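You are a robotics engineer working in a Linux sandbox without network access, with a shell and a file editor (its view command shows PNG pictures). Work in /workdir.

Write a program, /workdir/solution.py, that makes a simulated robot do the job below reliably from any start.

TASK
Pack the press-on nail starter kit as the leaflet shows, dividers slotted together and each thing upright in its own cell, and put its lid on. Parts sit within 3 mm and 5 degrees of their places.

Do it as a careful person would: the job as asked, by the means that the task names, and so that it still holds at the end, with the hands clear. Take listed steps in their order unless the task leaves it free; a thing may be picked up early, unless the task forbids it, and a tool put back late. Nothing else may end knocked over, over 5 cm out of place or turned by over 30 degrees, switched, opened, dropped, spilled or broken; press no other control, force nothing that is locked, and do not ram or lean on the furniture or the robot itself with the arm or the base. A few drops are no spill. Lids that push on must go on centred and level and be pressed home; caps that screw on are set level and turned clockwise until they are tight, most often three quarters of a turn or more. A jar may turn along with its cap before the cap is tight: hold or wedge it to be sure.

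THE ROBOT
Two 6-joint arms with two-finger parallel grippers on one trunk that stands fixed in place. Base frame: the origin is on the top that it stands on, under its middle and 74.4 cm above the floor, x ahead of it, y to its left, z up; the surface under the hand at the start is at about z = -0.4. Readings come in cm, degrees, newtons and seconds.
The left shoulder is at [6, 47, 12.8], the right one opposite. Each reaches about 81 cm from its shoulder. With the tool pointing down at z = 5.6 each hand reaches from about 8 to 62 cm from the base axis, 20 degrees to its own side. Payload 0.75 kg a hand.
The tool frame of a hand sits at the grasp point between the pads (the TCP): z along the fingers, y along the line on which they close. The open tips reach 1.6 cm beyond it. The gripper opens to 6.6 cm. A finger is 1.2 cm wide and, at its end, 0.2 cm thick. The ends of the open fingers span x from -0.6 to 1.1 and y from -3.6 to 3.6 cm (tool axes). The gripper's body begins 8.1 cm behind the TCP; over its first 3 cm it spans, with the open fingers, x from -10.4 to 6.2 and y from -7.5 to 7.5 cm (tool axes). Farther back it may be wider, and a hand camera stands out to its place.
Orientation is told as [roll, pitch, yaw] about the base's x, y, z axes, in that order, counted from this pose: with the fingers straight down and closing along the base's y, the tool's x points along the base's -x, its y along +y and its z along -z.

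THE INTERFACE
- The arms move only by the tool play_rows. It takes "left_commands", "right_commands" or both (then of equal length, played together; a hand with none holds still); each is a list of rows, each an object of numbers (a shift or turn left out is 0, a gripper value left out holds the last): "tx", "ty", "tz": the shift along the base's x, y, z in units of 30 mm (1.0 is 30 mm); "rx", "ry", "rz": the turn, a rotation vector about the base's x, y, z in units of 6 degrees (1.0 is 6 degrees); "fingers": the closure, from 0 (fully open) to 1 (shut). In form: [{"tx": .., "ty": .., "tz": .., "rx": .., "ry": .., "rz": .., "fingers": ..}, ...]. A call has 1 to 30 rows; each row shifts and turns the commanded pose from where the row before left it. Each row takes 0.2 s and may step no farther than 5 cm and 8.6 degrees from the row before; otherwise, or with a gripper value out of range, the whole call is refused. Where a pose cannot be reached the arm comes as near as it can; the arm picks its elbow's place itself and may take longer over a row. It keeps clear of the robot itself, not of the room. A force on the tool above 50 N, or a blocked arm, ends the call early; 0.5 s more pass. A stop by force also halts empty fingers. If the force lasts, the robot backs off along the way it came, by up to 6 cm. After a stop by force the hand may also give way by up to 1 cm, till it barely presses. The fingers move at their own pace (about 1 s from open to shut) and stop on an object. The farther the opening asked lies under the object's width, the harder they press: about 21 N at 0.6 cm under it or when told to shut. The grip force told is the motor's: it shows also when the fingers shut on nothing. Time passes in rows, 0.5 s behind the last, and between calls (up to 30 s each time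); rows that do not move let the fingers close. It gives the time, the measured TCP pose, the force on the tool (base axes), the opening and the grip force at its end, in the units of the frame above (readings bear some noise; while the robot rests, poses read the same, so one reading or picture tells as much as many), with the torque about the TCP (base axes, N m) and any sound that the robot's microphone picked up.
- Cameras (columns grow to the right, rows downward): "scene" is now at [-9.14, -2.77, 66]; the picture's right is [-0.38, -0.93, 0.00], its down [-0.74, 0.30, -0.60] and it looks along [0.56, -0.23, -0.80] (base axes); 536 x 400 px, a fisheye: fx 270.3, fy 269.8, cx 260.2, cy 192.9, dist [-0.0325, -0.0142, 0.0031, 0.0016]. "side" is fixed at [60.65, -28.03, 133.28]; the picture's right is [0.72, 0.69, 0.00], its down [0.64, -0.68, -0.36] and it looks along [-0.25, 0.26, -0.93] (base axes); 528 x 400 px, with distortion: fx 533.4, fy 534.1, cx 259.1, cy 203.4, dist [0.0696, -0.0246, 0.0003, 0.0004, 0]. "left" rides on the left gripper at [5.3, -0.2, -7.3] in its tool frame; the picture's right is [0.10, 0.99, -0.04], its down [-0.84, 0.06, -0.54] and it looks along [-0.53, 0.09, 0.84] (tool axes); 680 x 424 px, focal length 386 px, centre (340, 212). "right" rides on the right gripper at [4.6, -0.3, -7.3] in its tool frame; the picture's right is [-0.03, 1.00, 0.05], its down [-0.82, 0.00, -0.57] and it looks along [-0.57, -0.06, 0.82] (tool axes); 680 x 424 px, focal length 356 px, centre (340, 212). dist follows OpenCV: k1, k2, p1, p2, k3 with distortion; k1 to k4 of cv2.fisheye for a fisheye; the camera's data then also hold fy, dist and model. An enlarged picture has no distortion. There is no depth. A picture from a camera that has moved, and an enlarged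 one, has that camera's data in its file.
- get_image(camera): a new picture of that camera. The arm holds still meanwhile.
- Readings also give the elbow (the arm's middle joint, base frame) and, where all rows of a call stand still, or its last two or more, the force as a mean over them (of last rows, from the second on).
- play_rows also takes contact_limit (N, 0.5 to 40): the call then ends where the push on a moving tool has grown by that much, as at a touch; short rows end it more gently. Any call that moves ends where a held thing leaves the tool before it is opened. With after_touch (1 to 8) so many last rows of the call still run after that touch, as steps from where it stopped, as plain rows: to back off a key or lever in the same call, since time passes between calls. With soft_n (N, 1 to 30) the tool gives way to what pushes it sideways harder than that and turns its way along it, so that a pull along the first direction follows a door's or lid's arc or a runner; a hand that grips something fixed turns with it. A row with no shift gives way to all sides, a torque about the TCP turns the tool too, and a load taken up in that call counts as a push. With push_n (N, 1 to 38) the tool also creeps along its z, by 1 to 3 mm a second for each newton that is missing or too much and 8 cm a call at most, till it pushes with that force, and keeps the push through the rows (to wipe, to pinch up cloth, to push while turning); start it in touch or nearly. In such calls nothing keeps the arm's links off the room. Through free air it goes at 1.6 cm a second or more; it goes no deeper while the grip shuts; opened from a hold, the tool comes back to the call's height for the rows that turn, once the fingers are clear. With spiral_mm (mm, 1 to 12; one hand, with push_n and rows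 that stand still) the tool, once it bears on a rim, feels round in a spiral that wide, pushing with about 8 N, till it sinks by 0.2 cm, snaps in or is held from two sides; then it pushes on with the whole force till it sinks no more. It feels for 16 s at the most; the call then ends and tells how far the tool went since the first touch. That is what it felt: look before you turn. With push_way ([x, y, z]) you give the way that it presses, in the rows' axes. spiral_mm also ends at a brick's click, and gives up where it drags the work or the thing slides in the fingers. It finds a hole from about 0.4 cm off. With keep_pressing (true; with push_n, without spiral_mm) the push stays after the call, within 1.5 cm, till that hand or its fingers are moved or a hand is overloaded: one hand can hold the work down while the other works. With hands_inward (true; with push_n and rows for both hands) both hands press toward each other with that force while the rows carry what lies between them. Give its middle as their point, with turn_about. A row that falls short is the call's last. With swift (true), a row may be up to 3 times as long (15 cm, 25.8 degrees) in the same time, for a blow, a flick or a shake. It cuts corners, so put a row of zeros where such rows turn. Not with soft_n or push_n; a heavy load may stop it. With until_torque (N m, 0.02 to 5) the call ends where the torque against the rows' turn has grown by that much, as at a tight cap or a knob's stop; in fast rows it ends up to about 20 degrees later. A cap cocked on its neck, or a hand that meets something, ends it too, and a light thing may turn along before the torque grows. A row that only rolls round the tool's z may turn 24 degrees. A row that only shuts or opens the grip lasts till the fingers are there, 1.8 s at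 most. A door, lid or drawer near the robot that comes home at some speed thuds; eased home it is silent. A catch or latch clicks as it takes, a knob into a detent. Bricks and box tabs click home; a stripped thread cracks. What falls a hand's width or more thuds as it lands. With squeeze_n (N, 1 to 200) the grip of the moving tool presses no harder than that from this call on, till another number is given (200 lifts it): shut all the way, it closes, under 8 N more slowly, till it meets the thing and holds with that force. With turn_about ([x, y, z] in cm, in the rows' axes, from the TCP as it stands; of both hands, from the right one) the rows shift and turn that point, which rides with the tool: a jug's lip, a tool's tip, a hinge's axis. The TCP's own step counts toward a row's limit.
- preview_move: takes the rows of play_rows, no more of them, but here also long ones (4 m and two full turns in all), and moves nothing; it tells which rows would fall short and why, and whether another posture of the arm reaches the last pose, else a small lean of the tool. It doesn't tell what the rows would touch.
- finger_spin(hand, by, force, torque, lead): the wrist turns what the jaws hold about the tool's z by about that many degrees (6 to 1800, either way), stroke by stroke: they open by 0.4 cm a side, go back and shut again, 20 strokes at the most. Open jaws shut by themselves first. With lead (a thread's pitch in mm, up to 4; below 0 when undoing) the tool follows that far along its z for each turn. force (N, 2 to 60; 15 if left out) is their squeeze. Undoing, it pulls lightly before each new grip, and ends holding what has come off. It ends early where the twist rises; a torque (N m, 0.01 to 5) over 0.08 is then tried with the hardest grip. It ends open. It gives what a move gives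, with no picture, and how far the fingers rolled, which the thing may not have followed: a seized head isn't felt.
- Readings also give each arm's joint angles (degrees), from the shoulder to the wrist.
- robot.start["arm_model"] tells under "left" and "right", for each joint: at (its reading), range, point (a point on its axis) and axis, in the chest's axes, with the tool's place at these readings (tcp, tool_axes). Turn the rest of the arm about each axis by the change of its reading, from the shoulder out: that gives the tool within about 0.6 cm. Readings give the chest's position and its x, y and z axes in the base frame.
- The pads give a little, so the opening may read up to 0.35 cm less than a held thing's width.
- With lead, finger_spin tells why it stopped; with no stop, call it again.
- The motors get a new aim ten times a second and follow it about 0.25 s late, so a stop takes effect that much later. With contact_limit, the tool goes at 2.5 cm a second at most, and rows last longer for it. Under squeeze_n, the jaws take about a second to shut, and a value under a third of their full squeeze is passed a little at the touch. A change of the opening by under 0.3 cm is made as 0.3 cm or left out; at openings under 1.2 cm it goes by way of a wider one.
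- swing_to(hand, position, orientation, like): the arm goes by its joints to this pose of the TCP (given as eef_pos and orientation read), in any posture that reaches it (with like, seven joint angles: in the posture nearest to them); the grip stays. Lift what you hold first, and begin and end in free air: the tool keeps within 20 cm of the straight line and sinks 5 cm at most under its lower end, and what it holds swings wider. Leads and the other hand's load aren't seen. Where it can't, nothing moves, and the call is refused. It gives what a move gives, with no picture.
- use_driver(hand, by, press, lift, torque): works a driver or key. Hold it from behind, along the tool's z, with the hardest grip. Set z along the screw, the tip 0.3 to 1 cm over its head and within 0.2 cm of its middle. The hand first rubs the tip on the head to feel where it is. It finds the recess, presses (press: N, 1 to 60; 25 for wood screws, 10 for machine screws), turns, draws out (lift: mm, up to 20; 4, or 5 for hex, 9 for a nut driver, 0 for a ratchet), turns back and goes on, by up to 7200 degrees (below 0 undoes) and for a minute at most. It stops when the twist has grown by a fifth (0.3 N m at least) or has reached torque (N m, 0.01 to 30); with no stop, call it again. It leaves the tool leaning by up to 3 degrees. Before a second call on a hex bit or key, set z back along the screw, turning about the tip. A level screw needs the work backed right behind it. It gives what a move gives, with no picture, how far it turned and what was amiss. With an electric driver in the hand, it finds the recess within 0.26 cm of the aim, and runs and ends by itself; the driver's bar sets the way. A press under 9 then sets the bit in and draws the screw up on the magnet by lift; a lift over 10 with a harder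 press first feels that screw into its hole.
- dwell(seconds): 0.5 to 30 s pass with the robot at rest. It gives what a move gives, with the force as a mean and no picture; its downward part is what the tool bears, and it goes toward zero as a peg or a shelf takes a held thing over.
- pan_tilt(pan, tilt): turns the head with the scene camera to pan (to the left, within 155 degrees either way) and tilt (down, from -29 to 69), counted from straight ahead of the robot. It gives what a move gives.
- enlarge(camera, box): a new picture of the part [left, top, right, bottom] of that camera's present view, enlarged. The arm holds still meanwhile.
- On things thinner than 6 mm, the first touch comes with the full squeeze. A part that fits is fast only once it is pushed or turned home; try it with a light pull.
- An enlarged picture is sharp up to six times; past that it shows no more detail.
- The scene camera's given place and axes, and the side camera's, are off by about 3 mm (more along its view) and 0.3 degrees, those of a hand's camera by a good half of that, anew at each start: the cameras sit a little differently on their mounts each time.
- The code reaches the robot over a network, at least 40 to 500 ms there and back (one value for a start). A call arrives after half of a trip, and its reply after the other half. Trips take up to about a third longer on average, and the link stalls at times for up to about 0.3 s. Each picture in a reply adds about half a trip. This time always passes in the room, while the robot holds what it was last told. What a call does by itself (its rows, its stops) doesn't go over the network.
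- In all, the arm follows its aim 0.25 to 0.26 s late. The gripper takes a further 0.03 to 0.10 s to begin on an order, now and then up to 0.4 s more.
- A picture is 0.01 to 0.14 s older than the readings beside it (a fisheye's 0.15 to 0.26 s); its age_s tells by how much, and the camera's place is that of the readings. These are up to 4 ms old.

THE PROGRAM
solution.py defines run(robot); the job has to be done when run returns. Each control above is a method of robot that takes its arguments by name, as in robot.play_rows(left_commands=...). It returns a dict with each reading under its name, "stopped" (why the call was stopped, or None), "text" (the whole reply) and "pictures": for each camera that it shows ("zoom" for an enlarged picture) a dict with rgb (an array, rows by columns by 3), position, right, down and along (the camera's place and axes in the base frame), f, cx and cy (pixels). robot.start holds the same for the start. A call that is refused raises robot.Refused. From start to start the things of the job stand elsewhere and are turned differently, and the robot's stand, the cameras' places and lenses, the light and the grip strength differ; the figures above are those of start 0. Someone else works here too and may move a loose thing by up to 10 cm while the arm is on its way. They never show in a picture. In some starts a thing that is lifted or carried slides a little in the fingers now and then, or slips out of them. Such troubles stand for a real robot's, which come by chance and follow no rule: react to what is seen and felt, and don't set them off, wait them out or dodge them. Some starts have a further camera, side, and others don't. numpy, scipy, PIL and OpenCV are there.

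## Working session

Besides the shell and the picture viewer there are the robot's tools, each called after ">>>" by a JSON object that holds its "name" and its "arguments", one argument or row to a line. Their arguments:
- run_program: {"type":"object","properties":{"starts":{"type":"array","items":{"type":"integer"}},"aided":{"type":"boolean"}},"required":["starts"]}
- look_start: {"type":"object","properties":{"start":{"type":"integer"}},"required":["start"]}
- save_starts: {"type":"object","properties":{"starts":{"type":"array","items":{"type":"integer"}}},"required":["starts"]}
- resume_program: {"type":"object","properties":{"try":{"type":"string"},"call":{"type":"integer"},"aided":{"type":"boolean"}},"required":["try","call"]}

Start 0 reads:
clock: 0.0
left_eef_pos: [32.83, 13.01, 22.01]
left_orientation: [1.1, 0.9, -0.3]
left_wrist_force: [-0.4, -0.1, -0.4]
left_ft_torque: [-0.01, -0.04, -0.01]
left_gripper_width: 6.61
left_grasp_force: 0.1
left_joint angles: [51.7, 15.7, 0.0, 70.7, 0.1, 95.1, 51.4]
left_elbow: [14.6, 36.12, 40.11]
right_eef_pos: [32.79, -12.63, 22.06]
right_orientation: [-0.9, 0.9, 0.5]
right_wrist_force: [0.6, -0.2, 1.0]
right_ft_torque: [-0.04, 0.02, -0.01]
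right_gripper_width: 6.61
right_grasp_force: 0.1
right_joint angles: [52.0, 16.2, 0.0, 69.9, 0.2, 95.2, 51.4]
right_elbow: [14.7, -35.89, 39.99]
chest position: [-0.0, 0.01, 12.8]
chest axes: [[1.0, -0.0001, 0.0], [0.0001, 1.0, 0.0], [0.0, 0.0, 1.0]]
head pan, tilt: [-22.0, 53.1]
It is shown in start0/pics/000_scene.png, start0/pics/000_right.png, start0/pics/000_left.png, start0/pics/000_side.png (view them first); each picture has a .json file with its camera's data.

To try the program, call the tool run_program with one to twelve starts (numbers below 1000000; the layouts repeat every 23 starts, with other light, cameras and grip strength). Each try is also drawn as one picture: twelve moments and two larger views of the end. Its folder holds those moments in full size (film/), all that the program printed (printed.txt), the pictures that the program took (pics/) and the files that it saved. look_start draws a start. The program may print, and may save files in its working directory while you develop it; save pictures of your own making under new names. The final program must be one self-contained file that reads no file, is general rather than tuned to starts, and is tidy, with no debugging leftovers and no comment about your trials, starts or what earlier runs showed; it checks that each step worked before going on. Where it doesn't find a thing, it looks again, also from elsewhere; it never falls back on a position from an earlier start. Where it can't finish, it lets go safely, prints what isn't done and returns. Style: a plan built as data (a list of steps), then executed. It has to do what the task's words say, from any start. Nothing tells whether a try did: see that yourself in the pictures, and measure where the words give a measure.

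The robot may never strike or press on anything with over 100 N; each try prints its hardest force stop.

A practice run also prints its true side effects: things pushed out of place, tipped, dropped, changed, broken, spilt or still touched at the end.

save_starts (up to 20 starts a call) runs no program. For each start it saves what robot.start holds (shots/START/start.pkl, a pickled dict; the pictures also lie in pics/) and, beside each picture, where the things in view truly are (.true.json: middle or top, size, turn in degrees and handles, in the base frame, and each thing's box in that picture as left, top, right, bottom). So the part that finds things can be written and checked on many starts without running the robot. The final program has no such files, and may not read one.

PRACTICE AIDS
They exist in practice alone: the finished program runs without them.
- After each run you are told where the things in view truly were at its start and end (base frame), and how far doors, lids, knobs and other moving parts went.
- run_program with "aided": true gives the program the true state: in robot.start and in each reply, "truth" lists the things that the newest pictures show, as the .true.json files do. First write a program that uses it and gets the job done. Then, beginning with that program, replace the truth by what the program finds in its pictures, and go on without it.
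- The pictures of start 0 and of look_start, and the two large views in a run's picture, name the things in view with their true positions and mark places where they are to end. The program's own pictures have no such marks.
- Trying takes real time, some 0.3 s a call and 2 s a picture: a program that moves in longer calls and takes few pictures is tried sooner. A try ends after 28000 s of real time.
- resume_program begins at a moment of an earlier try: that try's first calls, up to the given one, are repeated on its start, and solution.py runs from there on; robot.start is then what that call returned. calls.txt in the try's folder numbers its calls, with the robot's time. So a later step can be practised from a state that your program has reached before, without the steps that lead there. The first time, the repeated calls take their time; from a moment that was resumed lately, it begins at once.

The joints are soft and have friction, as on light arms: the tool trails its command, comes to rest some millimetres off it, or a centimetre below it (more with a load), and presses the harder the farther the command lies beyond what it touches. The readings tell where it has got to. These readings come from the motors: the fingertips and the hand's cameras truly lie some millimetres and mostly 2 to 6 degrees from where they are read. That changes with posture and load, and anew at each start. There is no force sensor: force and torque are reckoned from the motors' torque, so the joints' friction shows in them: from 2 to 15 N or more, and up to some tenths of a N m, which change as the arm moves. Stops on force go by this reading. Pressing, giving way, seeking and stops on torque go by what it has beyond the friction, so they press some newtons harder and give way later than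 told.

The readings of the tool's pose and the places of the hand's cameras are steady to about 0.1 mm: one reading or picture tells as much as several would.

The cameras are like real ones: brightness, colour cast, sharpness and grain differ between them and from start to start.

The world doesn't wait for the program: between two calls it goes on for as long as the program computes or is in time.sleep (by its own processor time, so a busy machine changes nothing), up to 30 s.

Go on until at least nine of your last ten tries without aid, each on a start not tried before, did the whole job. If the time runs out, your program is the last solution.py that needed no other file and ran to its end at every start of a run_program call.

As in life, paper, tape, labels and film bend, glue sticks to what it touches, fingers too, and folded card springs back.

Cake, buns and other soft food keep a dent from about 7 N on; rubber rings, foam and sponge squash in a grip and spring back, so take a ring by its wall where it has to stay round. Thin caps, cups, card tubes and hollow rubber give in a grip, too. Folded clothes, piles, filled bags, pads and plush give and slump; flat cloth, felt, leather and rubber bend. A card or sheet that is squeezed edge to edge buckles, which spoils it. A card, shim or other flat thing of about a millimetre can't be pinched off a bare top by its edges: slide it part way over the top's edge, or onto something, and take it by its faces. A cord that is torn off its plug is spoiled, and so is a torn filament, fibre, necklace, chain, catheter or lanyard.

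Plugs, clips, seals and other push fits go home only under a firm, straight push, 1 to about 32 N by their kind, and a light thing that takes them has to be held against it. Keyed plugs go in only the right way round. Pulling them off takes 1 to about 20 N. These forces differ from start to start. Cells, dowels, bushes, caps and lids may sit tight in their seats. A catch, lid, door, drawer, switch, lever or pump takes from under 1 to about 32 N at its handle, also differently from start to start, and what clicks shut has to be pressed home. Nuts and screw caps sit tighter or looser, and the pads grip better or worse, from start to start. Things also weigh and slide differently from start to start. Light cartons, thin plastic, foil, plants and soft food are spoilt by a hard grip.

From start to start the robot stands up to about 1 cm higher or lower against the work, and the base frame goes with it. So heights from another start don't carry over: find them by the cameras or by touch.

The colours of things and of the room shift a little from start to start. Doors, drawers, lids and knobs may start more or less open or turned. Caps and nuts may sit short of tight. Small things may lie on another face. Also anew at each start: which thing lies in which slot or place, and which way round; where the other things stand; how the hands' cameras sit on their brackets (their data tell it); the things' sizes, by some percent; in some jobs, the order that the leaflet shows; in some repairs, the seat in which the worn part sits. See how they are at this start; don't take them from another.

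```bash
cd /workdir; ls -laR . | head -50; cat start0/pics/*.json; nproc; python3 -V
```

```text
.:
total 16
drwxr-xr-x  4 agent agent 4096 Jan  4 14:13 .
drwxr-xr-x 22 root  root  4096 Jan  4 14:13 ..
drwxr-xr-x  2 agent agent 4096 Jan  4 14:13 pics
drwxr-xr-x  3 agent agent 4096 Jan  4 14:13 start0

./pics:
total 8
drwxr-xr-x 2 agent agent 4096 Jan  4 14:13 .
drwxr-xr-x 4 agent agent 4096 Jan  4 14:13 ..

./start0:
total 12
drwxr-xr-x 3 agent agent 4096 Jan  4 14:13 .
drwxr-xr-x 4 agent agent 4096 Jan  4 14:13 ..
drwxr-xr-x 2 agent agent 4096 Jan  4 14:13 pics

./start0/pics:
total 1424
drwxr-xr-x 2 agent agent   4096 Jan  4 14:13 .
drwxr-xr-x 3 agent agent   4096 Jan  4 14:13 ..
-rw-r--r-- 1 agent agent    191 Jan  1  1970 000_left.json
-rw-r--r-- 1 agent agent 379053 Jan  1  1970 000_left.png
-rw-r--r-- 1 agent agent    196 Jan  1  1970 000_right.json
-rw-r--r-- 1 agent agent 365430 Jan  1  1970 000_right.png
-rw-r--r-- 1 agent agent    272 Jan  1  1970 000_scene.json
-rw-r--r-- 1 agent agent 358735 Jan  1  1970 000_scene.png
-rw-r--r-- 1 agent agent    274 Jan  1  1970 000_side.json
-rw-r--r-- 1 agent agent 320472 Jan  1  1970 000_side.png
{"position": [27.67, 12.64, 29.5], "right": [-0.0966, 0.9934, 0.0624], "down": [0.848, 0.0493, 0.5276], "along": [0.5211, 0.1039, -0.8472], "f": 386.1, "cx": 340.0, "cy": 212.0, "age_s": 0.1}{"position": [28.33, -12.73, 29.44], "right": [0.0247, 0.9976, -0.0637], "down": [0.8309, 0.015, 0.5563], "along": [0.5559, -0.0667, -0.8285], "f": 355.5, "cx": 340.0, "cy": 212.0, "age_s": 0.082}{"position": [-9.14, -2.77, 66.0], "right": [-0.3754, -0.9269, 0.0], "down": [-0.7412, 0.3002, -0.6004], "along": [0.5564, -0.2254, -0.7997], "f": 270.3, "cx": 260.2, "cy": 192.9, "fy": 269.8, "dist": [-0.0325, -0.0142, 0.0031, 0.0016], "model": "fisheye",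 "age_s": 0.206}{"position": [60.65, -28.03, 133.28], "right": [0.7236, 0.6902, 0.0], "down": [0.6444, -0.6756, -0.3581], "along": [-0.2472, 0.2591, -0.9337], "f": 533.4, "cx": 259.1, "cy": 203.4, "fy": 534.1, "dist": [0.0696, -0.0246, 0.0003, 0.0004, 0], "model": "radial", "age_s": 0.074}2
Python 3.13.15
```

View /workdir/start0/pics/000_scene.png

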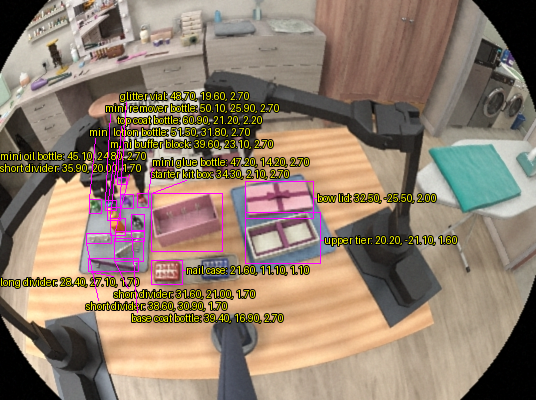

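View /workdir/start0/pics/000_right.png

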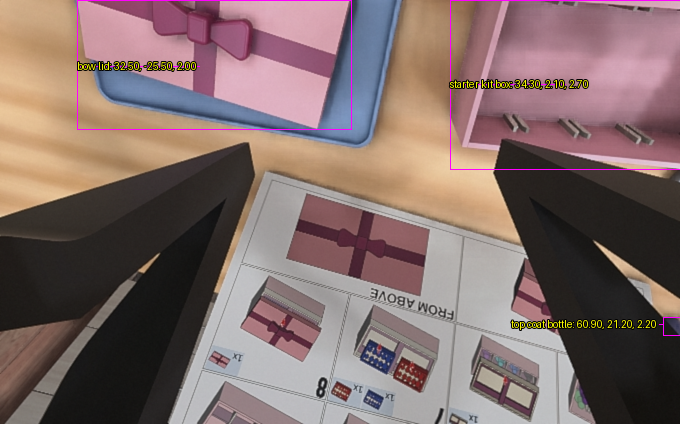

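View /workdir/start0/pics/000_left.png

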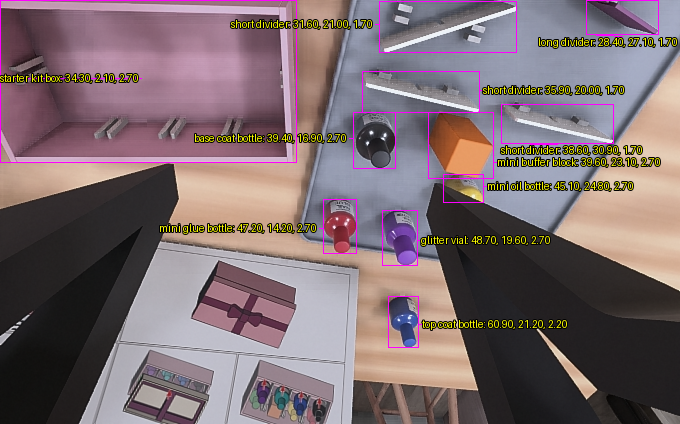

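View /workdir/start0/pics/000_side.png

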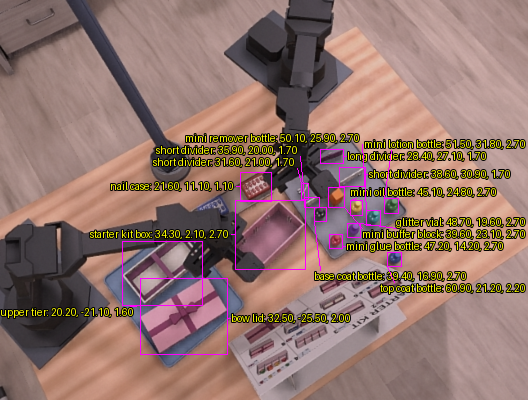

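>>> {"name": "save_starts", "arguments": {
  "starts": [0,1,2,3,4,5,6,7,8,9,10,11,12,13,14,15,16,17,18,19]
}}

```text
shots/0: start.pkl, pics/000_scene.true.json, pics/000_right.true.json, pics/000_left.true.json, pics/000_side.true.json
shots/1: start.pkl, pics/000_scene.true.json, pics/000_right.true.json, pics/000_left.true.json, pics/000_side.true.json
shots/2: start.pkl, pics/000_scene.true.json, pics/000_right.true.json, pics/000_left.true.json, pics/000_side.true.json
shots/3: start.pkl, pics/000_scene.true.json, pics/000_right.true.json, pics/000_left.true.json, pics/000_side.true.json
shots/4: start.pkl, pics/000_scene.true.json, pics/000_right.true.json, pics/000_left.true.json, pics/000_side.true.json
shots/5: start.pkl, pics/000_scene.true.json, pics/000_right.true.json, pics/000_left.true.json, pics/000_side.true.json
shots/6: start.pkl, pics/000_scene.true.json, pics/000_right.true.json, pics/000_left.true.json, pics/000_side.true.json
shots/7: start.pkl, pics/000_scene.true.json, pics/000_right.true.json, pics/000_left.true.json, pics/000_side.true.json
shots/8: start.pkl, pics/000_scene.true.json, pics/000_right.true.json, pics/000_left.true.json, pics/000_side.true.json
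shots/9: start.pkl, pics/000_scene.true.json, pics/000_right.true.json, pics/000_left.true.json, pics/000_side.true.json
shots/10: start.pkl, pics/000_scene.true.json, pics/000_right.true.json, pics/000_left.true.json, pics/000_side.true.json
shots/11: start.pkl, pics/000_scene.true.json, pics/000_right.true.json, pics/000_left.true.json, pics/000_side.true.json
shots/12: start.pkl, pics/000_scene.true.json, pics/000_right.true.json, pics/000_left.true.json, pics/000_side.true.json
shots/13: start.pkl, pics/000_scene.true.json, pics/000_right.true.json, pics/000_left.true.json, pics/000_side.true.json
shots/14: start.pkl, pics/000_scene.true.json, pics/000_right.true.json, pics/000_left.true.json, pics/000_side.true.json
shots/15: start.pkl, pics/000_scene.true.json, pics/000_right.true.json, pics/000_left.true.json, pics/000_side.true.json
shots/16: start.pkl, pics/000_scene.true.json, pics/000_right.true.json, pics/000_left.true.json, pics/000_side.true.json
shots/17: start.pkl, pics/000_scene.true.json, pics/000_right.true.json, pics/000_left.true.json, pics/000_side.true.json
shots/18: start.pkl, pics/000_scene.true.json, pics/000_right.true.json, pics/000_left.true.json, pics/000_side.true.json
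shots/19: start.pkl, pics/000_scene.true.json, pics/000_right.true.json, pics/000_left.true.json, pics/000_side.true.json
```

>>> {"name": "look_start", "arguments": {
  "start": 1
}}

```text
clock: 0.0
left_eef_pos: [33.09, 12.23, 22.32]
left_orientation: [1.1, 0.8, -0.3]
left_wrist_force: [-0.7, 0.4, -0.1]
left_ft_torque: [0.05, -0.05, 0.0]
left_gripper_width: 6.6
left_grasp_force: 0.0
left_joint angles: [52.0, 17.4, 0.0, 67.5, 0.0, 96.4, 51.7]
left_elbow: [15.0, 35.4, 39.59]
right_eef_pos: [31.64, -15.76, 27.59]
right_orientation: [-1.0, 0.8, 0.3]
right_wrist_force: [-0.2, -0.2, 0.2]
right_ft_torque: [0.01, 0.0, 0.03]
right_gripper_width: 6.6
right_grasp_force: 0.1
right_joint angles: [50.6, 11.0, 0.0, 66.5, 0.0, 103.8, 50.3]
right_elbow: [13.29, -38.0, 41.09]
chest position: [-0.0, -0.0, 12.79]
chest axes: [[1.0, 0.0, 0.0], [0.0, 1.0, 0.0], [0.0, 0.0, 1.0]]
head pan, tilt: [-24.8, 41.4]
pictures: runs/002_start1/pics/000_scene.png, runs/002_start1/pics/000_right.png, runs/002_start1/pics/000_left.png, runs/002_start1/pics/000_side.png
```

```bash
cd /workdir; cat shots/0/pics/000_scene.true.json; echo; python3 -c "
import pickle
d=pickle.load(open('shots/0/start.pkl','rb'))
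for k,v in d.items():
    if k!='pictures': print(k,':',v)
for k,v in d['pictures'].items(): print(k,{a:(b if a!='rgb' else b.shape) for a,b in v.items()})
"; pip list 2>/dev/null; free -g; which gcc g++ cc
```

```text
{"time_s": 0.0, "things": [{"name": "starter kit box", "centre": [34.3, 2.1, 2.7], "size": [17.9, 9.2, 6.2], "yaw": -92.0, "tilt": 0, "foot_top_z": [-0.4, 5.8], "box": [151, 193, 222, 251]}, {"name": "long divider", "centre": [28.4, 27.1, 1.7], "size": [17.0, 0.2, 3.0], "yaw": 65.0, "tilt": 0, "foot_top_z": [0.1, 3.2], "box": [88, 258, 138, 271]}, {"name": "short divider", "centre": [31.6, 21.0, 1.7], "size": [8.3, 0.2, 3.0], "yaw": -74.0, "tilt": 0, "foot_top_z": [0.1, 3.2], "box": [114, 238, 143, 261]}, {"name": "upper tier", "centre": [20.2, -21.1, 1.6], "size": [17.9, 9.2, 2.9], "yaw": 85.0, "tilt": 0, "foot_top_z": [0.2, 3.1], "box": [245, 212, 320, 263]}, {"name": "short divider", "centre": [38.6, 30.9, 1.7], "size": [8.3, 0.2, 3.0], "yaw": -104.0, "tilt": 0, "foot_top_z": [0.1, 3.2], "box": [86, 233, 111, 243]}, {"name": "short divider", "centre": [35.9, 20.0, 1.7], "size": [8.3, 0.2, 3.0], "yaw": 76.0, "tilt": 0, "foot_top_z": [0.1, 3.2], "box": [115, 231, 144, 241]}, {"name": "bow lid", "centre": [32.5, -25.5, 2.0], "size": [18.6, 10.0, 3.7], "yaw": 76.0, "tilt": 0, "foot_top_z": [0.2, 3.9], "box": [245, 181, 313, 218]}, {"name": "mini glue bottle", "centre": [47.2, 14.2, 2.7], "size": [2.8, 2.8, 5.2], "yaw": -104.0, "tilt": 0, "foot_top_z": [0.1, 5.3], "box": [137, 193, 148, 207]}, {"name": "mini oil bottle", "centre": [45.1, 24.8, 2.7], "size": [2.9, 2.9, 5.2], "yaw": -123.0, "tilt": 0, "foot_top_z": [0.1, 5.3], "box": [107, 207, 120, 220]}, {"name": "mini buffer block", "centre": [39.6, 23.1, 2.7], "size": [2.6, 2.6, 5.2], "yaw": -14.0, "tilt":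 0, "foot_top_z": [0.1, 5.3], "box": [110, 218, 125, 235]}, {"name": "mini lotion bottle", "centre": [51.5, 31.8, 2.7], "size": [3.2, 3.2, 5.2], "yaw": -104.0, "tilt": 0, "foot_top_z": [0.1, 5.3], "box": [89, 199, 101, 213]}, {"name": "base coat bottle", "centre": [39.4, 16.9, 2.7], "size": [3.0, 3.0, 5.2], "yaw": -102.0, "tilt": 0, "foot_top_z": [0.1, 5.3], "box": [131, 214, 144, 230]}, {"name": "top coat bottle", "centre": [60.9, 21.2, 2.2], "size": [3.0, 3.0, 5.2], "yaw": -153.0, "tilt": 0, "foot_top_z": [-0.4, 4.8], "box": [117, 177, 126, 184]}, {"name": "mini remover bottle", "centre": [50.1, 25.9, 2.7], "size": [3.2, 3.2, 5.2], "yaw": -104.0, "tilt": 0, "foot_top_z": [0.1, 5.3], "box": [105, 200, 116, 210]}, {"name": "glitter vial", "centre": [48.7, 19.6, 2.7], "size": [2.7, 2.7, 5.2], "yaw": -119.0, "tilt": 0, "foot_top_z": [0.1, 5.3], "box": [120, 194, 133, 208]}, {"name": "nail case", "centre": [21.6, 11.1, 1.1], "size": [7.0, 4.9, 1.8], "yaw": 74.0, "tilt": 0, "foot_top_z": [0.2, 2.0], "box": [151, 260, 182, 284]}]}
stopped : None
text : clock: 0.0
left_eef_pos: [32.83, 13.01, 22.01]
left_orientation: [1.1, 0.9, -0.3]
left_wrist_force: [-0.4, -0.1, -0.4]
left_ft_torque: [-0.01, -0.04, -0.01]
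left_gripper_width: 6.61
left_grasp_force: 0.1
left_joint angles: [51.7, 15.7, 0.0, 70.7, 0.1, 95.1, 51.4]
left_elbow: [14.6, 36.12, 40.11]
right_eef_pos: [32.79, -12.63, 22.06]
right_orientation: [-0.9, 0.9, 0.5]
right_wrist_force: [0.6, -0.2, 1.0]
right_ft_torque: [-0.04, 0.02, -0.01]
right_gripper_width: 6.61
right_grasp_force: 0.1
right_joint angles: [52.0, 16.2, 0.0, 69.9, 0.2, 95.2, 51.4]
right_elbow: [14.7, -35.89, 39.99]
chest position: [-0.0, 0.01, 12.8]
chest axes: [[1.0, -0.0001, 0.0], [0.0001, 1.0, 0.0], [0.0, 0.0, 1.0]]
head pan, tilt: [-22.0, 53.1]
clock : 0.0
left_eef_pos : [32.83, 13.01, 22.01]
left_orientation : [1.1, 0.9, -0.3]
left_wrist_force : [-0.4, -0.1, -0.4]
left_ft_torque : [-0.01, -0.04, -0.01]
left_gripper_width : 6.61
left_grasp_force : 0.1
left_joint angles : [51.7, 15.7, 0.0, 70.7, 0.1, 95.1, 51.4]
left_elbow : [14.6, 36.12, 40.11]
right_eef_pos : [32.79, -12.63, 22.06]
right_orientation : [-0.9, 0.9, 0.5]
right_wrist_force : [0.6, -0.2, 1.0]
right_ft_torque : [-0.04, 0.02, -0.01]
right_gripper_width : 6.61
right_grasp_force : 0.1
right_joint angles : [52.0, 16.2, 0.0, 69.9, 0.2, 95.2, 51.4]
right_elbow : [14.7, -35.89, 39.99]
chest position : [-0.0, 0.01, 12.8]
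chest axes : [[1.0, -0.0001, 0.0], [0.0001, 1.0, 0.0], [0.0, 0.0, 1.0]]
head pan, tilt : [-22.0, 53.1]
arm_model : {'left': {'at': [51.73, 15.67, 0.0, 70.67, 0.06, 95.05, 51.38], 'range': [[-175.0, 175.0], [-104.0, 70.0], [0.0, 0.0], [2.0, 178.0], [-175.0, 175.0], [-105.0, 126.0], [-175.0, 175.0]], 'point': [[6.0, 47.0, -4.8], [6.0, 47.0, 0.0], [6.0, 47.0, 0.0], [14.57, 36.14, 27.28], [26.93, 20.47, 28.55], [33.12, 12.63, 29.19], [32.95, 12.83, 18.72]], 'axis': [[0.0, 0.0, -1.0], [0.7851, 0.6194, 0.0], [0.0, 0.0, 0.0], [0.7851, 0.6194, 0.0], [-0.6181, 0.7835, -0.0637], [0.7851, 0.6194, -0.001], [0.0159, -0.0186, 0.9997]], 'slides': [False, False, False, False, False, False, False], 'tcp': [32.81, 13.0, 9.22], 'tool_axes': [[-0.9999, 0.0053, 0.0152], [0.0055, 0.9998, 0.0185], [-0.0151, 0.0186, -0.9997]]}, 'right': {'at': [51.97, 16.19, 0.0, 69.88, 0.23, 95.21, 51.44], 'range': [[-175.0, 175.0], [-104.0, 70.0], [0.0, 0.0], [2.0, 178.0], [-175.0, 175.0], [-105.0, 126.0], [-175.0, 175.0]], 'point': [[6.0, -47.0, -4.8], [6.0, -47.0, 0.0], [6.0, -47.0, 0.0], [14.68, -35.91, 27.15], [26.97, -20.19, 28.53], [33.12, -12.33, 29.21], [32.94, -12.49, 18.74]], 'axis': [[0.0, 0.0, 1.0], [-0.7877, 0.6161, 0.0], [0.0, 0.0, 0.0], [-0.7877, 0.6161, 0.0], [0.6147, 0.7858, 0.0686], [-0.7878, 0.6159, 0.0041], [-0.0169, -0.015, -0.9997]], 'slides': [False, False, False, False, False, False, False], 'tcp': [32.79, -12.63, 9.24], 'tool_axes': [[-0.9998, -0.0085, 0.0162], [-0.0088, 0.9999, -0.0149], [-0.0161, -0.015, -0.9998]]}}
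scene {'position': array([-9.14, -2.77, 66.  ]), 'right': array([-0.3754, -0.9269,  0.    ]), 'down': array([-0.7412,  0.3002, -0.6004]), 'along': array([ 0.5564, -0.2254, -0.7997]), 'f': 270.3, 'cx': 260.2, 'cy': 192.9, 'fy': 269.8, 'dist': array([-0.0325, -0.0142,  0.0031,  0.0016]), 'model': 'fisheye', 'age_s': 0.206, 'rgb': (400, 536, 3)}
right {'position': array([ 28.33, -12.73,  29.44]), 'right': array([ 0.0247,  0.9976, -0.0637]), 'down': array([0.8309, 0.015 , 0.5563]), 'along': array([ 0.5559, -0.0667, -0.8285]), 'f': 355.5, 'cx': 340.0, 'cy': 212.0, 'age_s': 0.082, 'rgb': (424, 680, 3)}
left {'position': array([27.67, 12.64, 29.5 ]), 'right': array([-0.0966,  0.9934,  0.0624]), 'down': array([0.848 , 0.0493, 0.5276]), 'along': array([ 0.5211,  0.1039, -0.8472]), 'f': 386.1, 'cx': 340.0, 'cy': 212.0, 'age_s': 0.1, 'rgb': (424, 680, 3)}
side {'position': array([ 60.65, -28.03, 133.28]), 'right': array([0.7236, 0.6902, 0.    ]), 'down': array([ 0.6444, -0.6756, -0.3581]), 'along': array([-0.2472,  0.2591, -0.9337]), 'f': 533.4, 'cx': 259.1, 'cy': 203.4, 'fy': 534.1, 'dist': array([ 0.0696, -0.0246,  0.0003,  0.0004,  0.    ]), 'model': 'radial', 'age_s': 0.074, 'rgb': (400, 528, 3)}
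               total        used        free      shared  buff/cache   available
Mem:               3           0           3           0           0           3
Swap:              0           0           0which: no gcc in (/usr/local/sbin:/usr/local/bin:/usr/sbin:/usr/bin:/sbin:/bin)
which: no g++ in (/usr/local/sbin:/usr/local/bin:/usr/sbin:/usr/bin:/sbin:/bin)
which: no cc in (/usr/local/sbin:/usr/local/bin:/usr/sbin:/usr/bin:/sbin:/bin)
```

>>> {"name": "save_starts", "arguments": {
  "starts": [20,21,22,23,24,25,26,27,28,29,30,31,32,33,34,35,36,37,38,39]
}}

```text
shots/20: start.pkl, pics/000_scene.true.json, pics/000_right.true.json, pics/000_left.true.json, pics/000_side.true.json
shots/21: start.pkl, pics/000_scene.true.json, pics/000_right.true.json, pics/000_left.true.json, pics/000_side.true.json
shots/22: start.pkl, pics/000_scene.true.json, pics/000_right.true.json, pics/000_left.true.json, pics/000_side.true.json
shots/23: start.pkl, pics/000_scene.true.json, pics/000_right.true.json, pics/000_left.true.json, pics/000_side.true.json
shots/24: start.pkl, pics/000_scene.true.json, pics/000_right.true.json, pics/000_left.true.json, pics/000_side.true.json
shots/25: start.pkl, pics/000_scene.true.json, pics/000_right.true.json, pics/000_left.true.json, pics/000_side.true.json
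shots/26: start.pkl, pics/000_scene.true.json, pics/000_right.true.json, pics/000_left.true.json, pics/000_side.true.json
shots/27: start.pkl, pics/000_scene.true.json, pics/000_right.true.json, pics/000_left.true.json, pics/000_side.true.json
shots/28: start.pkl, pics/000_scene.true.json, pics/000_right.true.json, pics/000_left.true.json, pics/000_side.true.json
shots/29: start.pkl, pics/000_scene.true.json, pics/000_right.true.json, pics/000_left.true.json, pics/000_side.true.json
shots/30: start.pkl, pics/000_scene.true.json, pics/000_right.true.json, pics/000_left.true.json, pics/000_side.true.json
shots/31: start.pkl, pics/000_scene.true.json, pics/000_right.true.json, pics/000_left.true.json, pics/000_side.true.json
shots/32: start.pkl, pics/000_scene.true.json, pics/000_right.true.json, pics/000_left.true.json, pics/000_side.true.json
shots/33: start.pkl, pics/000_scene.true.json, pics/000_right.true.json, pics/000_left.true.json, pics/000_side.true.json
shots/34: start.pkl, pics/000_scene.true.json, pics/000_right.true.json, pics/000_left.true.json, pics/000_side.true.json
shots/35: start.pkl, pics/000_scene.true.json, pics/000_right.true.json, pics/000_left.true.json, pics/000_side.true.json
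shots/36: start.pkl, pics/000_scene.true.json, pics/000_right.true.json, pics/000_left.true.json, pics/000_side.true.json
shots/37: start.pkl, pics/000_scene.true.json, pics/000_right.true.json, pics/000_left.true.json, pics/000_side.true.json
start 38: the simulator could not run this start; take another
shots/39: start.pkl, pics/000_scene.true.json, pics/000_right.true.json, pics/000_left.true.json, pics/000_side.true.json
```

View /workdir/runs/002_start1/pics/000_scene.png

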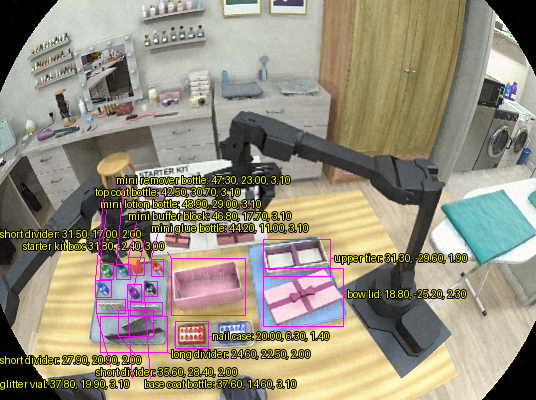

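```bash
cd /workdir; mkdir -p tools; cat > tools/truth.py <<'E'
import json,glob,pickle,numpy as np
def truth(s):
    out=[]
    for f in sorted(glob.glob(f'/workdir/shots/{s}/pics/*.true.json')):
        for t in json.load(open(f))['things']:
            if not any(o['name']==t['name'] and np.allclose(o['centre'],t['centre'],atol=.3) for o in out): out.append(t)
    return out
E
python3 - <<'E'
import sys; sys.path.insert(0,'tools')
from truth import *
import cv2, scipy; print(cv2.__version__, scipy.__version__, np.__version__)
for s in [0,1,2,23,24]:
    print('---',s)
    for t in sorted(truth(s),key=lambda t:t['name']): print(t['name'],t['centre'],t['size'],t['yaw'],t['tilt'],t['foot_top_z'], {k:v for k,v in t.items() if k not in('name','centre','size','yaw','tilt','foot_top_z','box')})
E
python3 - <<'E'
import cv2,numpy as np,pickle
ims=[]
for s in range(12):
    d=pickle.load(open(f'/workdir/shots/{s}/start.pkl','rb'))
    im=d['pictures']['scene']['rgb'][:,:,::-1].copy()
    cv2.putText(im,str(s),(10,30),0,1,(0,255,255),2)
    ims.append(im)
cv2.imwrite('/workdir/pics/sheet.png',np.vstack([np.hstack(ims[i:i+3]) for i in range(0,12,3)]))
E
```

```text
4.12.0 1.16.1 2.3.5
--- 0
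base coat bottle [39.4, 16.9, 2.7] [3.0, 3.0, 5.2] -102.0 0 [0.1, 5.3] {}
bow lid [32.5, -25.5, 2.0] [18.6, 10.0, 3.7] 76.0 0 [0.2, 3.9] {}
glitter vial [48.7, 19.6, 2.7] [2.7, 2.7, 5.2] -119.0 0 [0.1, 5.3] {}
long divider [28.4, 27.1, 1.7] [17.0, 0.2, 3.0] 65.0 0 [0.1, 3.2] {}
mini buffer block [39.6, 23.1, 2.7] [2.6, 2.6, 5.2] -14.0 0 [0.1, 5.3] {}
mini glue bottle [47.2, 14.2, 2.7] [2.8, 2.8, 5.2] -104.0 0 [0.1, 5.3] {}
mini lotion bottle [51.5, 31.8, 2.7] [3.2, 3.2, 5.2] -104.0 0 [0.1, 5.3] {}
mini oil bottle [45.1, 24.8, 2.7] [2.9, 2.9, 5.2] -123.0 0 [0.1, 5.3] {}
mini remover bottle [50.1, 25.9, 2.7] [3.2, 3.2, 5.2] -104.0 0 [0.1, 5.3] {}
nail case [21.6, 11.1, 1.1] [7.0, 4.9, 1.8] 74.0 0 [0.2, 2.0] {}
short divider [31.6, 21.0, 1.7] [8.3, 0.2, 3.0] -74.0 0 [0.1, 3.2] {}
short divider [38.6, 30.9, 1.7] [8.3, 0.2, 3.0] -104.0 0 [0.1, 3.2] {}
short divider [35.9, 20.0, 1.7] [8.3, 0.2, 3.0] 76.0 0 [0.1, 3.2] {}
starter kit box [34.3, 2.1, 2.7] [17.9, 9.2, 6.2] -92.0 0 [-0.4, 5.8] {}
top coat bottle [60.9, 21.2, 2.2] [3.0, 3.0, 5.2] -153.0 0 [-0.4, 4.8] {}
upper tier [20.2, -21.1, 1.6] [17.9, 9.2, 2.9] 85.0 0 [0.2, 3.1] {}
--- 1
base coat bottle [37.6, 14.6, 3.1] [3.1, 3.1, 5.3] -117.0 0 [0.4, 5.7] {}
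bow lid [18.8, -25.2, 2.3] [19.2, 10.3, 3.8] 87.0 0 [0.4, 4.2] {}
glitter vial [37.8, 19.9, 3.1] [2.8, 2.8, 5.3] 155.0 0 [0.4, 5.7] {}
long divider [24.6, 22.5, 2.0] [17.5, 0.2, 3.1] 84.0 0 [0.4, 3.5] {}
mini buffer block [46.8, 17.7, 3.1] [2.7, 2.7, 5.3] 68.0 0 [0.4, 5.7] {}
mini glue bottle [44.2, 11.0, 3.1] [2.9, 2.9, 5.3] -105.0 0 [0.4, 5.7] {}
mini lotion bottle [48.9, 29.0, 3.1] [3.3, 3.3, 5.3] -105.0 0 [0.4, 5.7] {}
mini oil bottle [61.5, 14.7, 2.5] [3.0, 3.0, 5.3] -120.0 0 [-0.2, 5.2] {}
mini remover bottle [47.3, 23.0, 3.1] [3.3, 3.3, 5.3] -105.0 0 [0.4, 5.7] {}
nail case [20.0, 6.3, 1.4] [7.2, 5.0, 1.8] 74.0 0 [0.4, 2.3] {}
short divider [27.9, 20.9, 2.0] [8.6, 0.2, 3.1] -79.0 0 [0.4, 3.5] {}
short divider [35.6, 28.4, 2.0] [8.6, 0.2, 3.1] -105.0 0 [0.4, 3.5] {}
short divider [31.5, 17.0, 2.0] [8.6, 0.2, 3.1] 73.0 0 [0.4, 3.5] {}
starter kit box [31.8, -2.4, 3.0] [18.4, 9.5, 6.4] -100.0 0 [-0.2, 6.2] {}
top coat bottle [42.5, 30.7, 3.1] [3.1, 3.1, 5.3] -105.0 0 [0.4, 5.7] {}
upper tier [31.3, -29.6, 1.9] [18.4, 9.5, 3.0] 75.0 0 [0.4, 3.4] {}
--- 2
base coat bottle [37.0, 19.7, 2.8] [3.1, 3.1, 5.2] 137.0 0 [0.2, 5.4] {}
bow lid [43.1, -26.6, 2.0] [18.9, 10.1, 3.7] -86.0 0 [0.2, 3.9] {}
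glitter vial [48.7, 28.0, 2.2] [2.8, 2.8, 5.2] 113.0 0 [-0.4, 4.8] {}
long divider [16.8, 17.9, 1.7] [17.2, 0.2, 3.1] 102.0 0 [0.2, 3.2] {}
mini buffer block [33.9, 13.5, 2.8] [2.7, 2.7, 5.2] -84.0 0 [0.2, 5.4] {}
mini glue bottle [39.3, 15.3, 2.8] [2.9, 2.9, 5.2] -78.0 0 [0.2, 5.4] {}
mini lotion bottle [35.5, 33.2, 2.8] [3.2, 3.2, 5.2] -78.0 0 [0.2, 5.4] {}
mini oil bottle [31.6, 25.3, 2.8] [3.0, 3.0, 5.2] -73.0 0 [0.2, 5.4] {}
mini remover bottle [30.2, 20.1, 2.8] [3.2, 3.2, 5.2] -7.0 0 [0.2, 5.4] {}
nail case [19.6, -1.7, 1.1] [7.1, 5.0, 1.8] 101.0 0 [0.2, 2.1] {}
short divider [22.1, 14.6, 1.7] [8.5, 0.2, 3.1] 102.0 0 [0.2, 3.2] {}
short divider [24.1, 26.7, 1.7] [8.5, 0.2, 3.1] -78.0 0 [0.2, 3.2] {}
short divider [26.5, 15.5, 1.7] [8.5, 0.2, 3.1] 102.0 0 [0.2, 3.2] {}
starter kit box [34.3, -2.4, 2.7] [18.1, 9.4, 6.3] -77.0 0 [-0.4, 5.9] {}
top coat bottle [29.1, 31.8, 2.8] [3.1, 3.1, 5.2] -78.0 0 [0.2, 5.4] {}
upper tier [30.1, -32.3, 1.7] [18.1, 9.4, 3.0] 106.0 0 [0.2, 3.1] {}
--- 23
base coat bottle [39.4, 16.9, 2.7] [3.0, 3.0, 5.2] -102.0 0 [0.1, 5.3] {}
bow lid [32.5, -25.5, 2.0] [18.6, 10.0, 3.7] 76.0 0 [0.2, 3.9] {}
glitter vial [48.7, 19.6, 2.7] [2.7, 2.7, 5.2] -119.0 0 [0.1, 5.3] {}
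long divider [28.4, 27.1, 1.7] [17.0, 0.2, 3.0] 65.0 0 [0.1, 3.2] {}
mini buffer block [39.6, 23.1, 2.7] [2.6, 2.6, 5.2] -14.0 0 [0.1, 5.3] {}
mini glue bottle [47.2, 14.2, 2.7] [2.8, 2.8, 5.2] -104.0 0 [0.1, 5.3] {}
mini lotion bottle [51.5, 31.8, 2.7] [3.2, 3.2, 5.2] -104.0 0 [0.1, 5.3] {}
mini oil bottle [45.1, 24.8, 2.7] [2.9, 2.9, 5.2] -123.0 0 [0.1, 5.3] {}
mini remover bottle [50.1, 25.9, 2.7] [3.2, 3.2, 5.2] -104.0 0 [0.1, 5.3] {}
nail case [21.6, 11.1, 1.1] [7.0, 4.9, 1.8] 74.0 0 [0.2, 2.0] {}
short divider [31.6, 21.0, 1.7] [8.3, 0.2, 3.0] -74.0 0 [0.1, 3.2] {}
short divider [38.6, 30.9, 1.7] [8.3, 0.2, 3.0] -104.0 0 [0.1, 3.2] {}
short divider [35.9, 20.0, 1.7] [8.3, 0.2, 3.0] 76.0 0 [0.1, 3.2] {}
starter kit box [34.3, 2.1, 2.7] [17.9, 9.2, 6.2] -92.0 0 [-0.4, 5.8] {}
top coat bottle [60.9, 21.2, 2.2] [3.0, 3.0, 5.2] -153.0 0 [-0.4, 4.8] {}
upper tier [20.2, -21.1, 1.6] [17.9, 9.2, 2.9] 85.0 0 [0.2, 3.1] {}
--- 24
base coat bottle [37.6, 14.6, 3.1] [3.1, 3.1, 5.3] -117.0 0 [0.4, 5.7] {}
bow lid [18.8, -25.2, 2.3] [19.2, 10.3, 3.8] 87.0 0 [0.4, 4.2] {}
glitter vial [37.8, 19.9, 3.1] [2.8, 2.8, 5.3] 155.0 0 [0.4, 5.7] {}
long divider [24.6, 22.5, 2.0] [17.5, 0.2, 3.1] 84.0 0 [0.4, 3.5] {}
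mini buffer block [46.8, 17.7, 3.1] [2.7, 2.7, 5.3] 68.0 0 [0.4, 5.7] {}
mini glue bottle [44.2, 11.0, 3.1] [2.9, 2.9, 5.3] -105.0 0 [0.4, 5.7] {}
mini lotion bottle [48.9, 29.0, 3.1] [3.3, 3.3, 5.3] -105.0 0 [0.4, 5.7] {}
mini oil bottle [61.5, 14.7, 2.5] [3.0, 3.0, 5.3] -120.0 0 [-0.2, 5.2] {}
mini remover bottle [47.3, 23.0, 3.1] [3.3, 3.3, 5.3] -105.0 0 [0.4, 5.7] {}
nail case [20.0, 6.3, 1.4] [7.2, 5.0, 1.8] 74.0 0 [0.4, 2.3] {}
short divider [27.9, 20.9, 2.0] [8.6, 0.2, 3.1] -79.0 0 [0.4, 3.5] {}
short divider [35.6, 28.4, 2.0] [8.6, 0.2, 3.1] -105.0 0 [0.4, 3.5] {}
short divider [31.5, 17.0, 2.0] [8.6, 0.2, 3.1] 73.0 0 [0.4, 3.5] {}
starter kit box [31.8, -2.4, 3.0] [18.4, 9.5, 6.4] -100.0 0 [-0.2, 6.2] {}
top coat bottle [42.5, 30.7, 3.1] [3.1, 3.1, 5.3] -105.0 0 [0.4, 5.7] {}
upper tier [31.3, -29.6, 1.9] [18.4, 9.5, 3.0] 75.0 0 [0.4, 3.4] {}
```

View /workdir/pics/sheet.png

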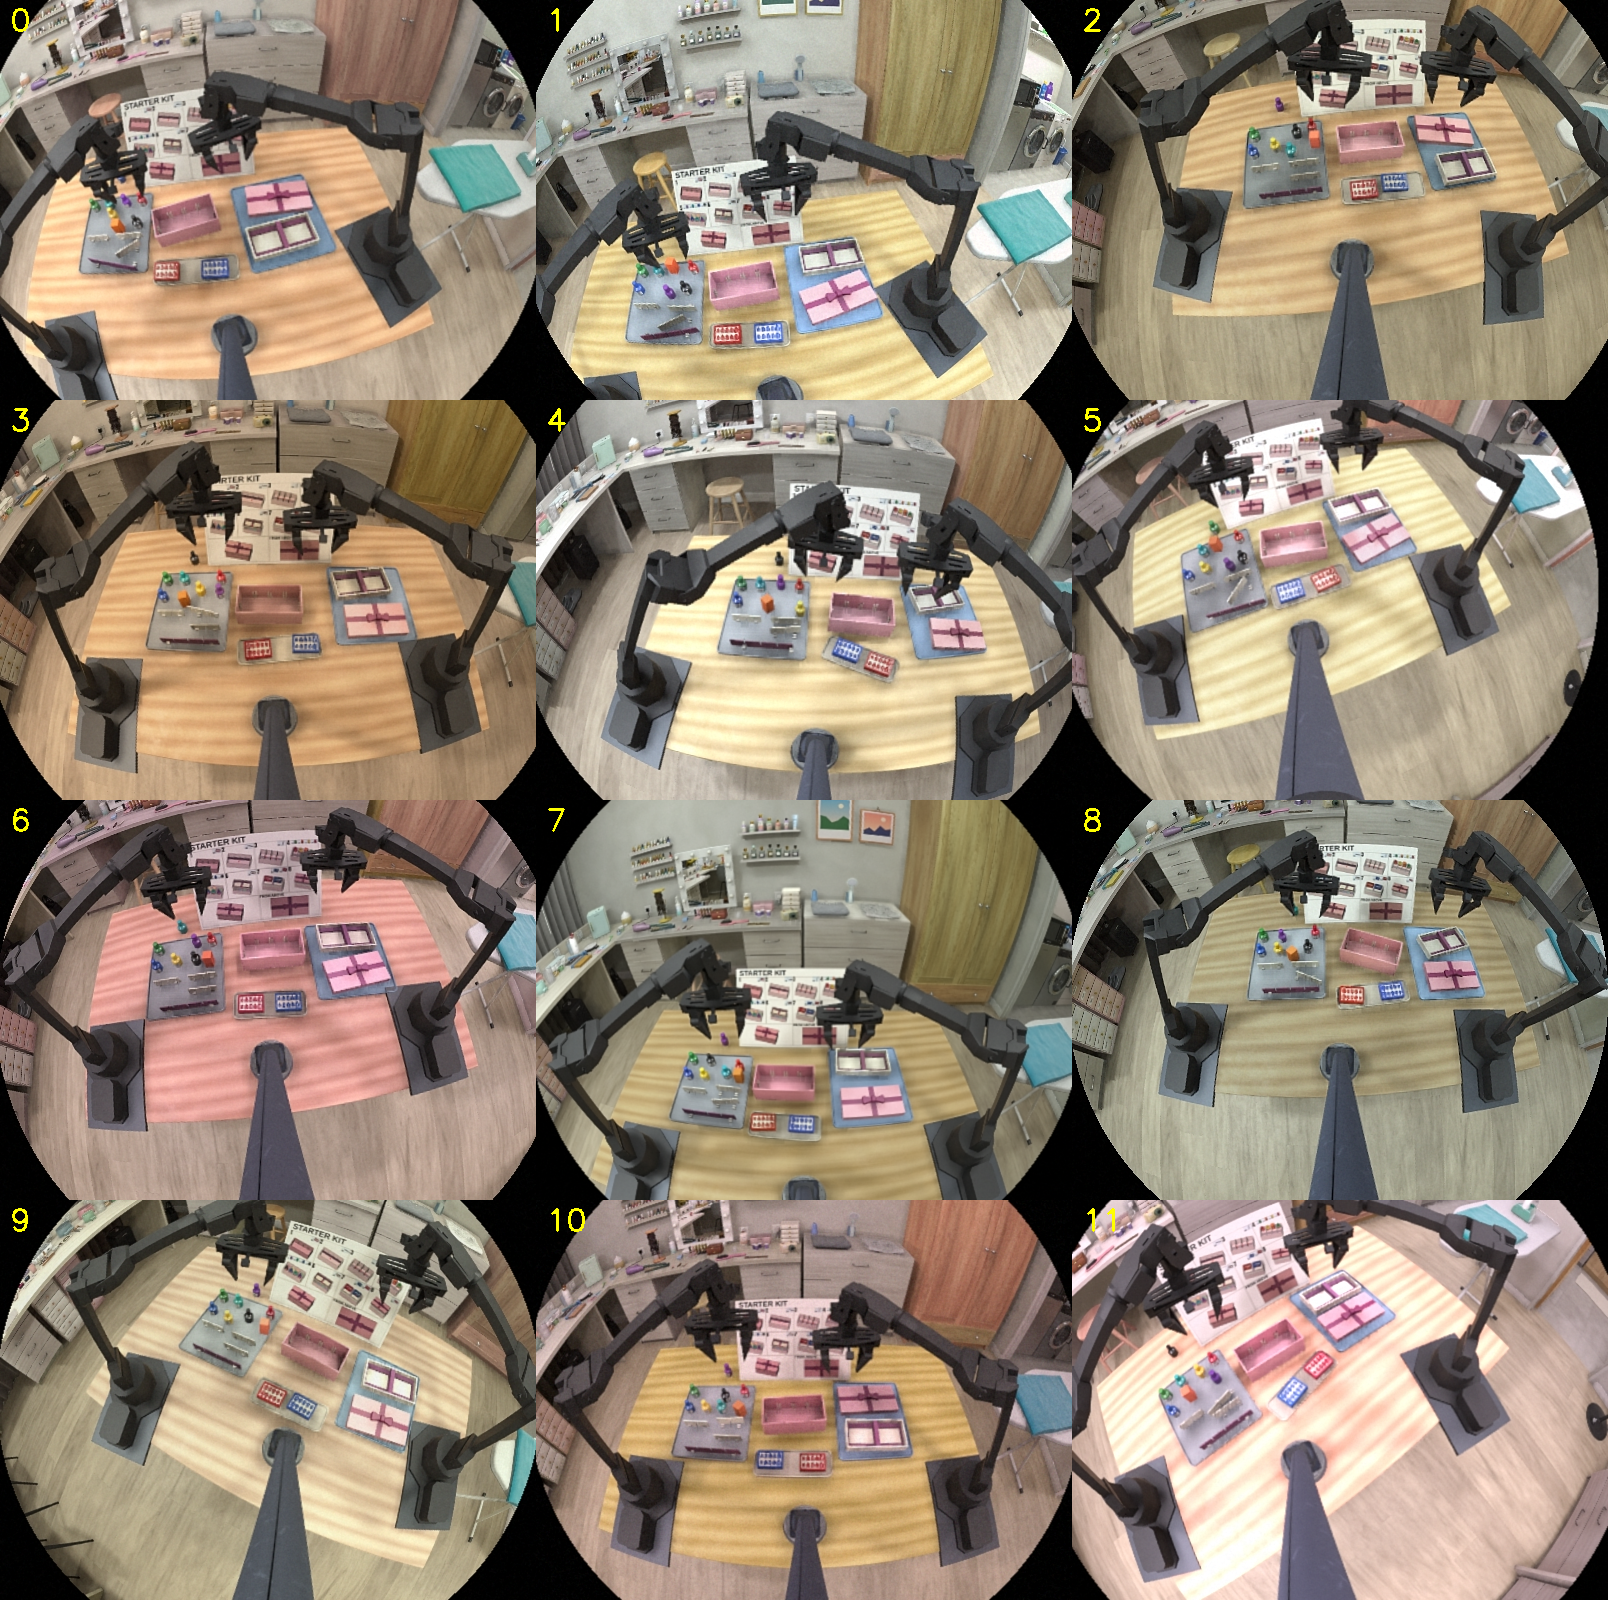

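```bash
cd /workdir; cat > solution.py <<'E'
import numpy as np, pickle
def run(robot):
    log=[]
    r=robot.play_rows(left_commands=[dict(ty=1,tx=-0.3,tz=0.4)]*8,right_commands=[dict(ty=-1,tx=-0.3,tz=0.4)]*8)
    print(r['text']); print(r['pictures'].keys())
    r=robot.pan_tilt(pan=0,tilt=45)
    print(r['text']); print(r['pictures'].keys())
    r=robot.get_image(camera='scene'); p=r['pictures']['scene']; log.append(p)
    print(r['text'])
    import cv2
    def proj(P):
        R=np.array([p['right'],p['down'],p['along']]); q=(np.array(P,float)-p['position'])@R.T
        K=np.array([[p['f'],0,p['cx']],[0,p['fy'],p['cy']],[0,0,1]])
        return cv2.fisheye.distortPoints((q[:2]/q[2]).reshape(1,1,2),K,np.array(p['dist']))[0,0]
    for P,w in [((55,-1,10),80),((55,7,15),40),((55,-8,15),40),((55,7,6),40),((55,-8,6),40),((34.3,2.1,3),45),((34.3,2.1,3),20),((28.4,27.1,2),45),((34,21,2),30),((45,22,2),45),((20.2,-21.1,2),45),((32.5,-25.5,2),45),((20,5,1),50)]:
        u,v=proj(P)
        r=robot.enlarge(camera='scene',box=[int(u-w),int(v-w*.75),int(u+w),int(v+w*.75)])
        z=r['pictures']['zoom']; log.append(z)
        print({a:(b if a!='rgb' else b.shape) for a,b in z.items()})
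    print(r['text'])
    print(r.get('truth'))
    pickle.dump(log,open('log.pkl','wb'))
E
```

```text
(no output)
```

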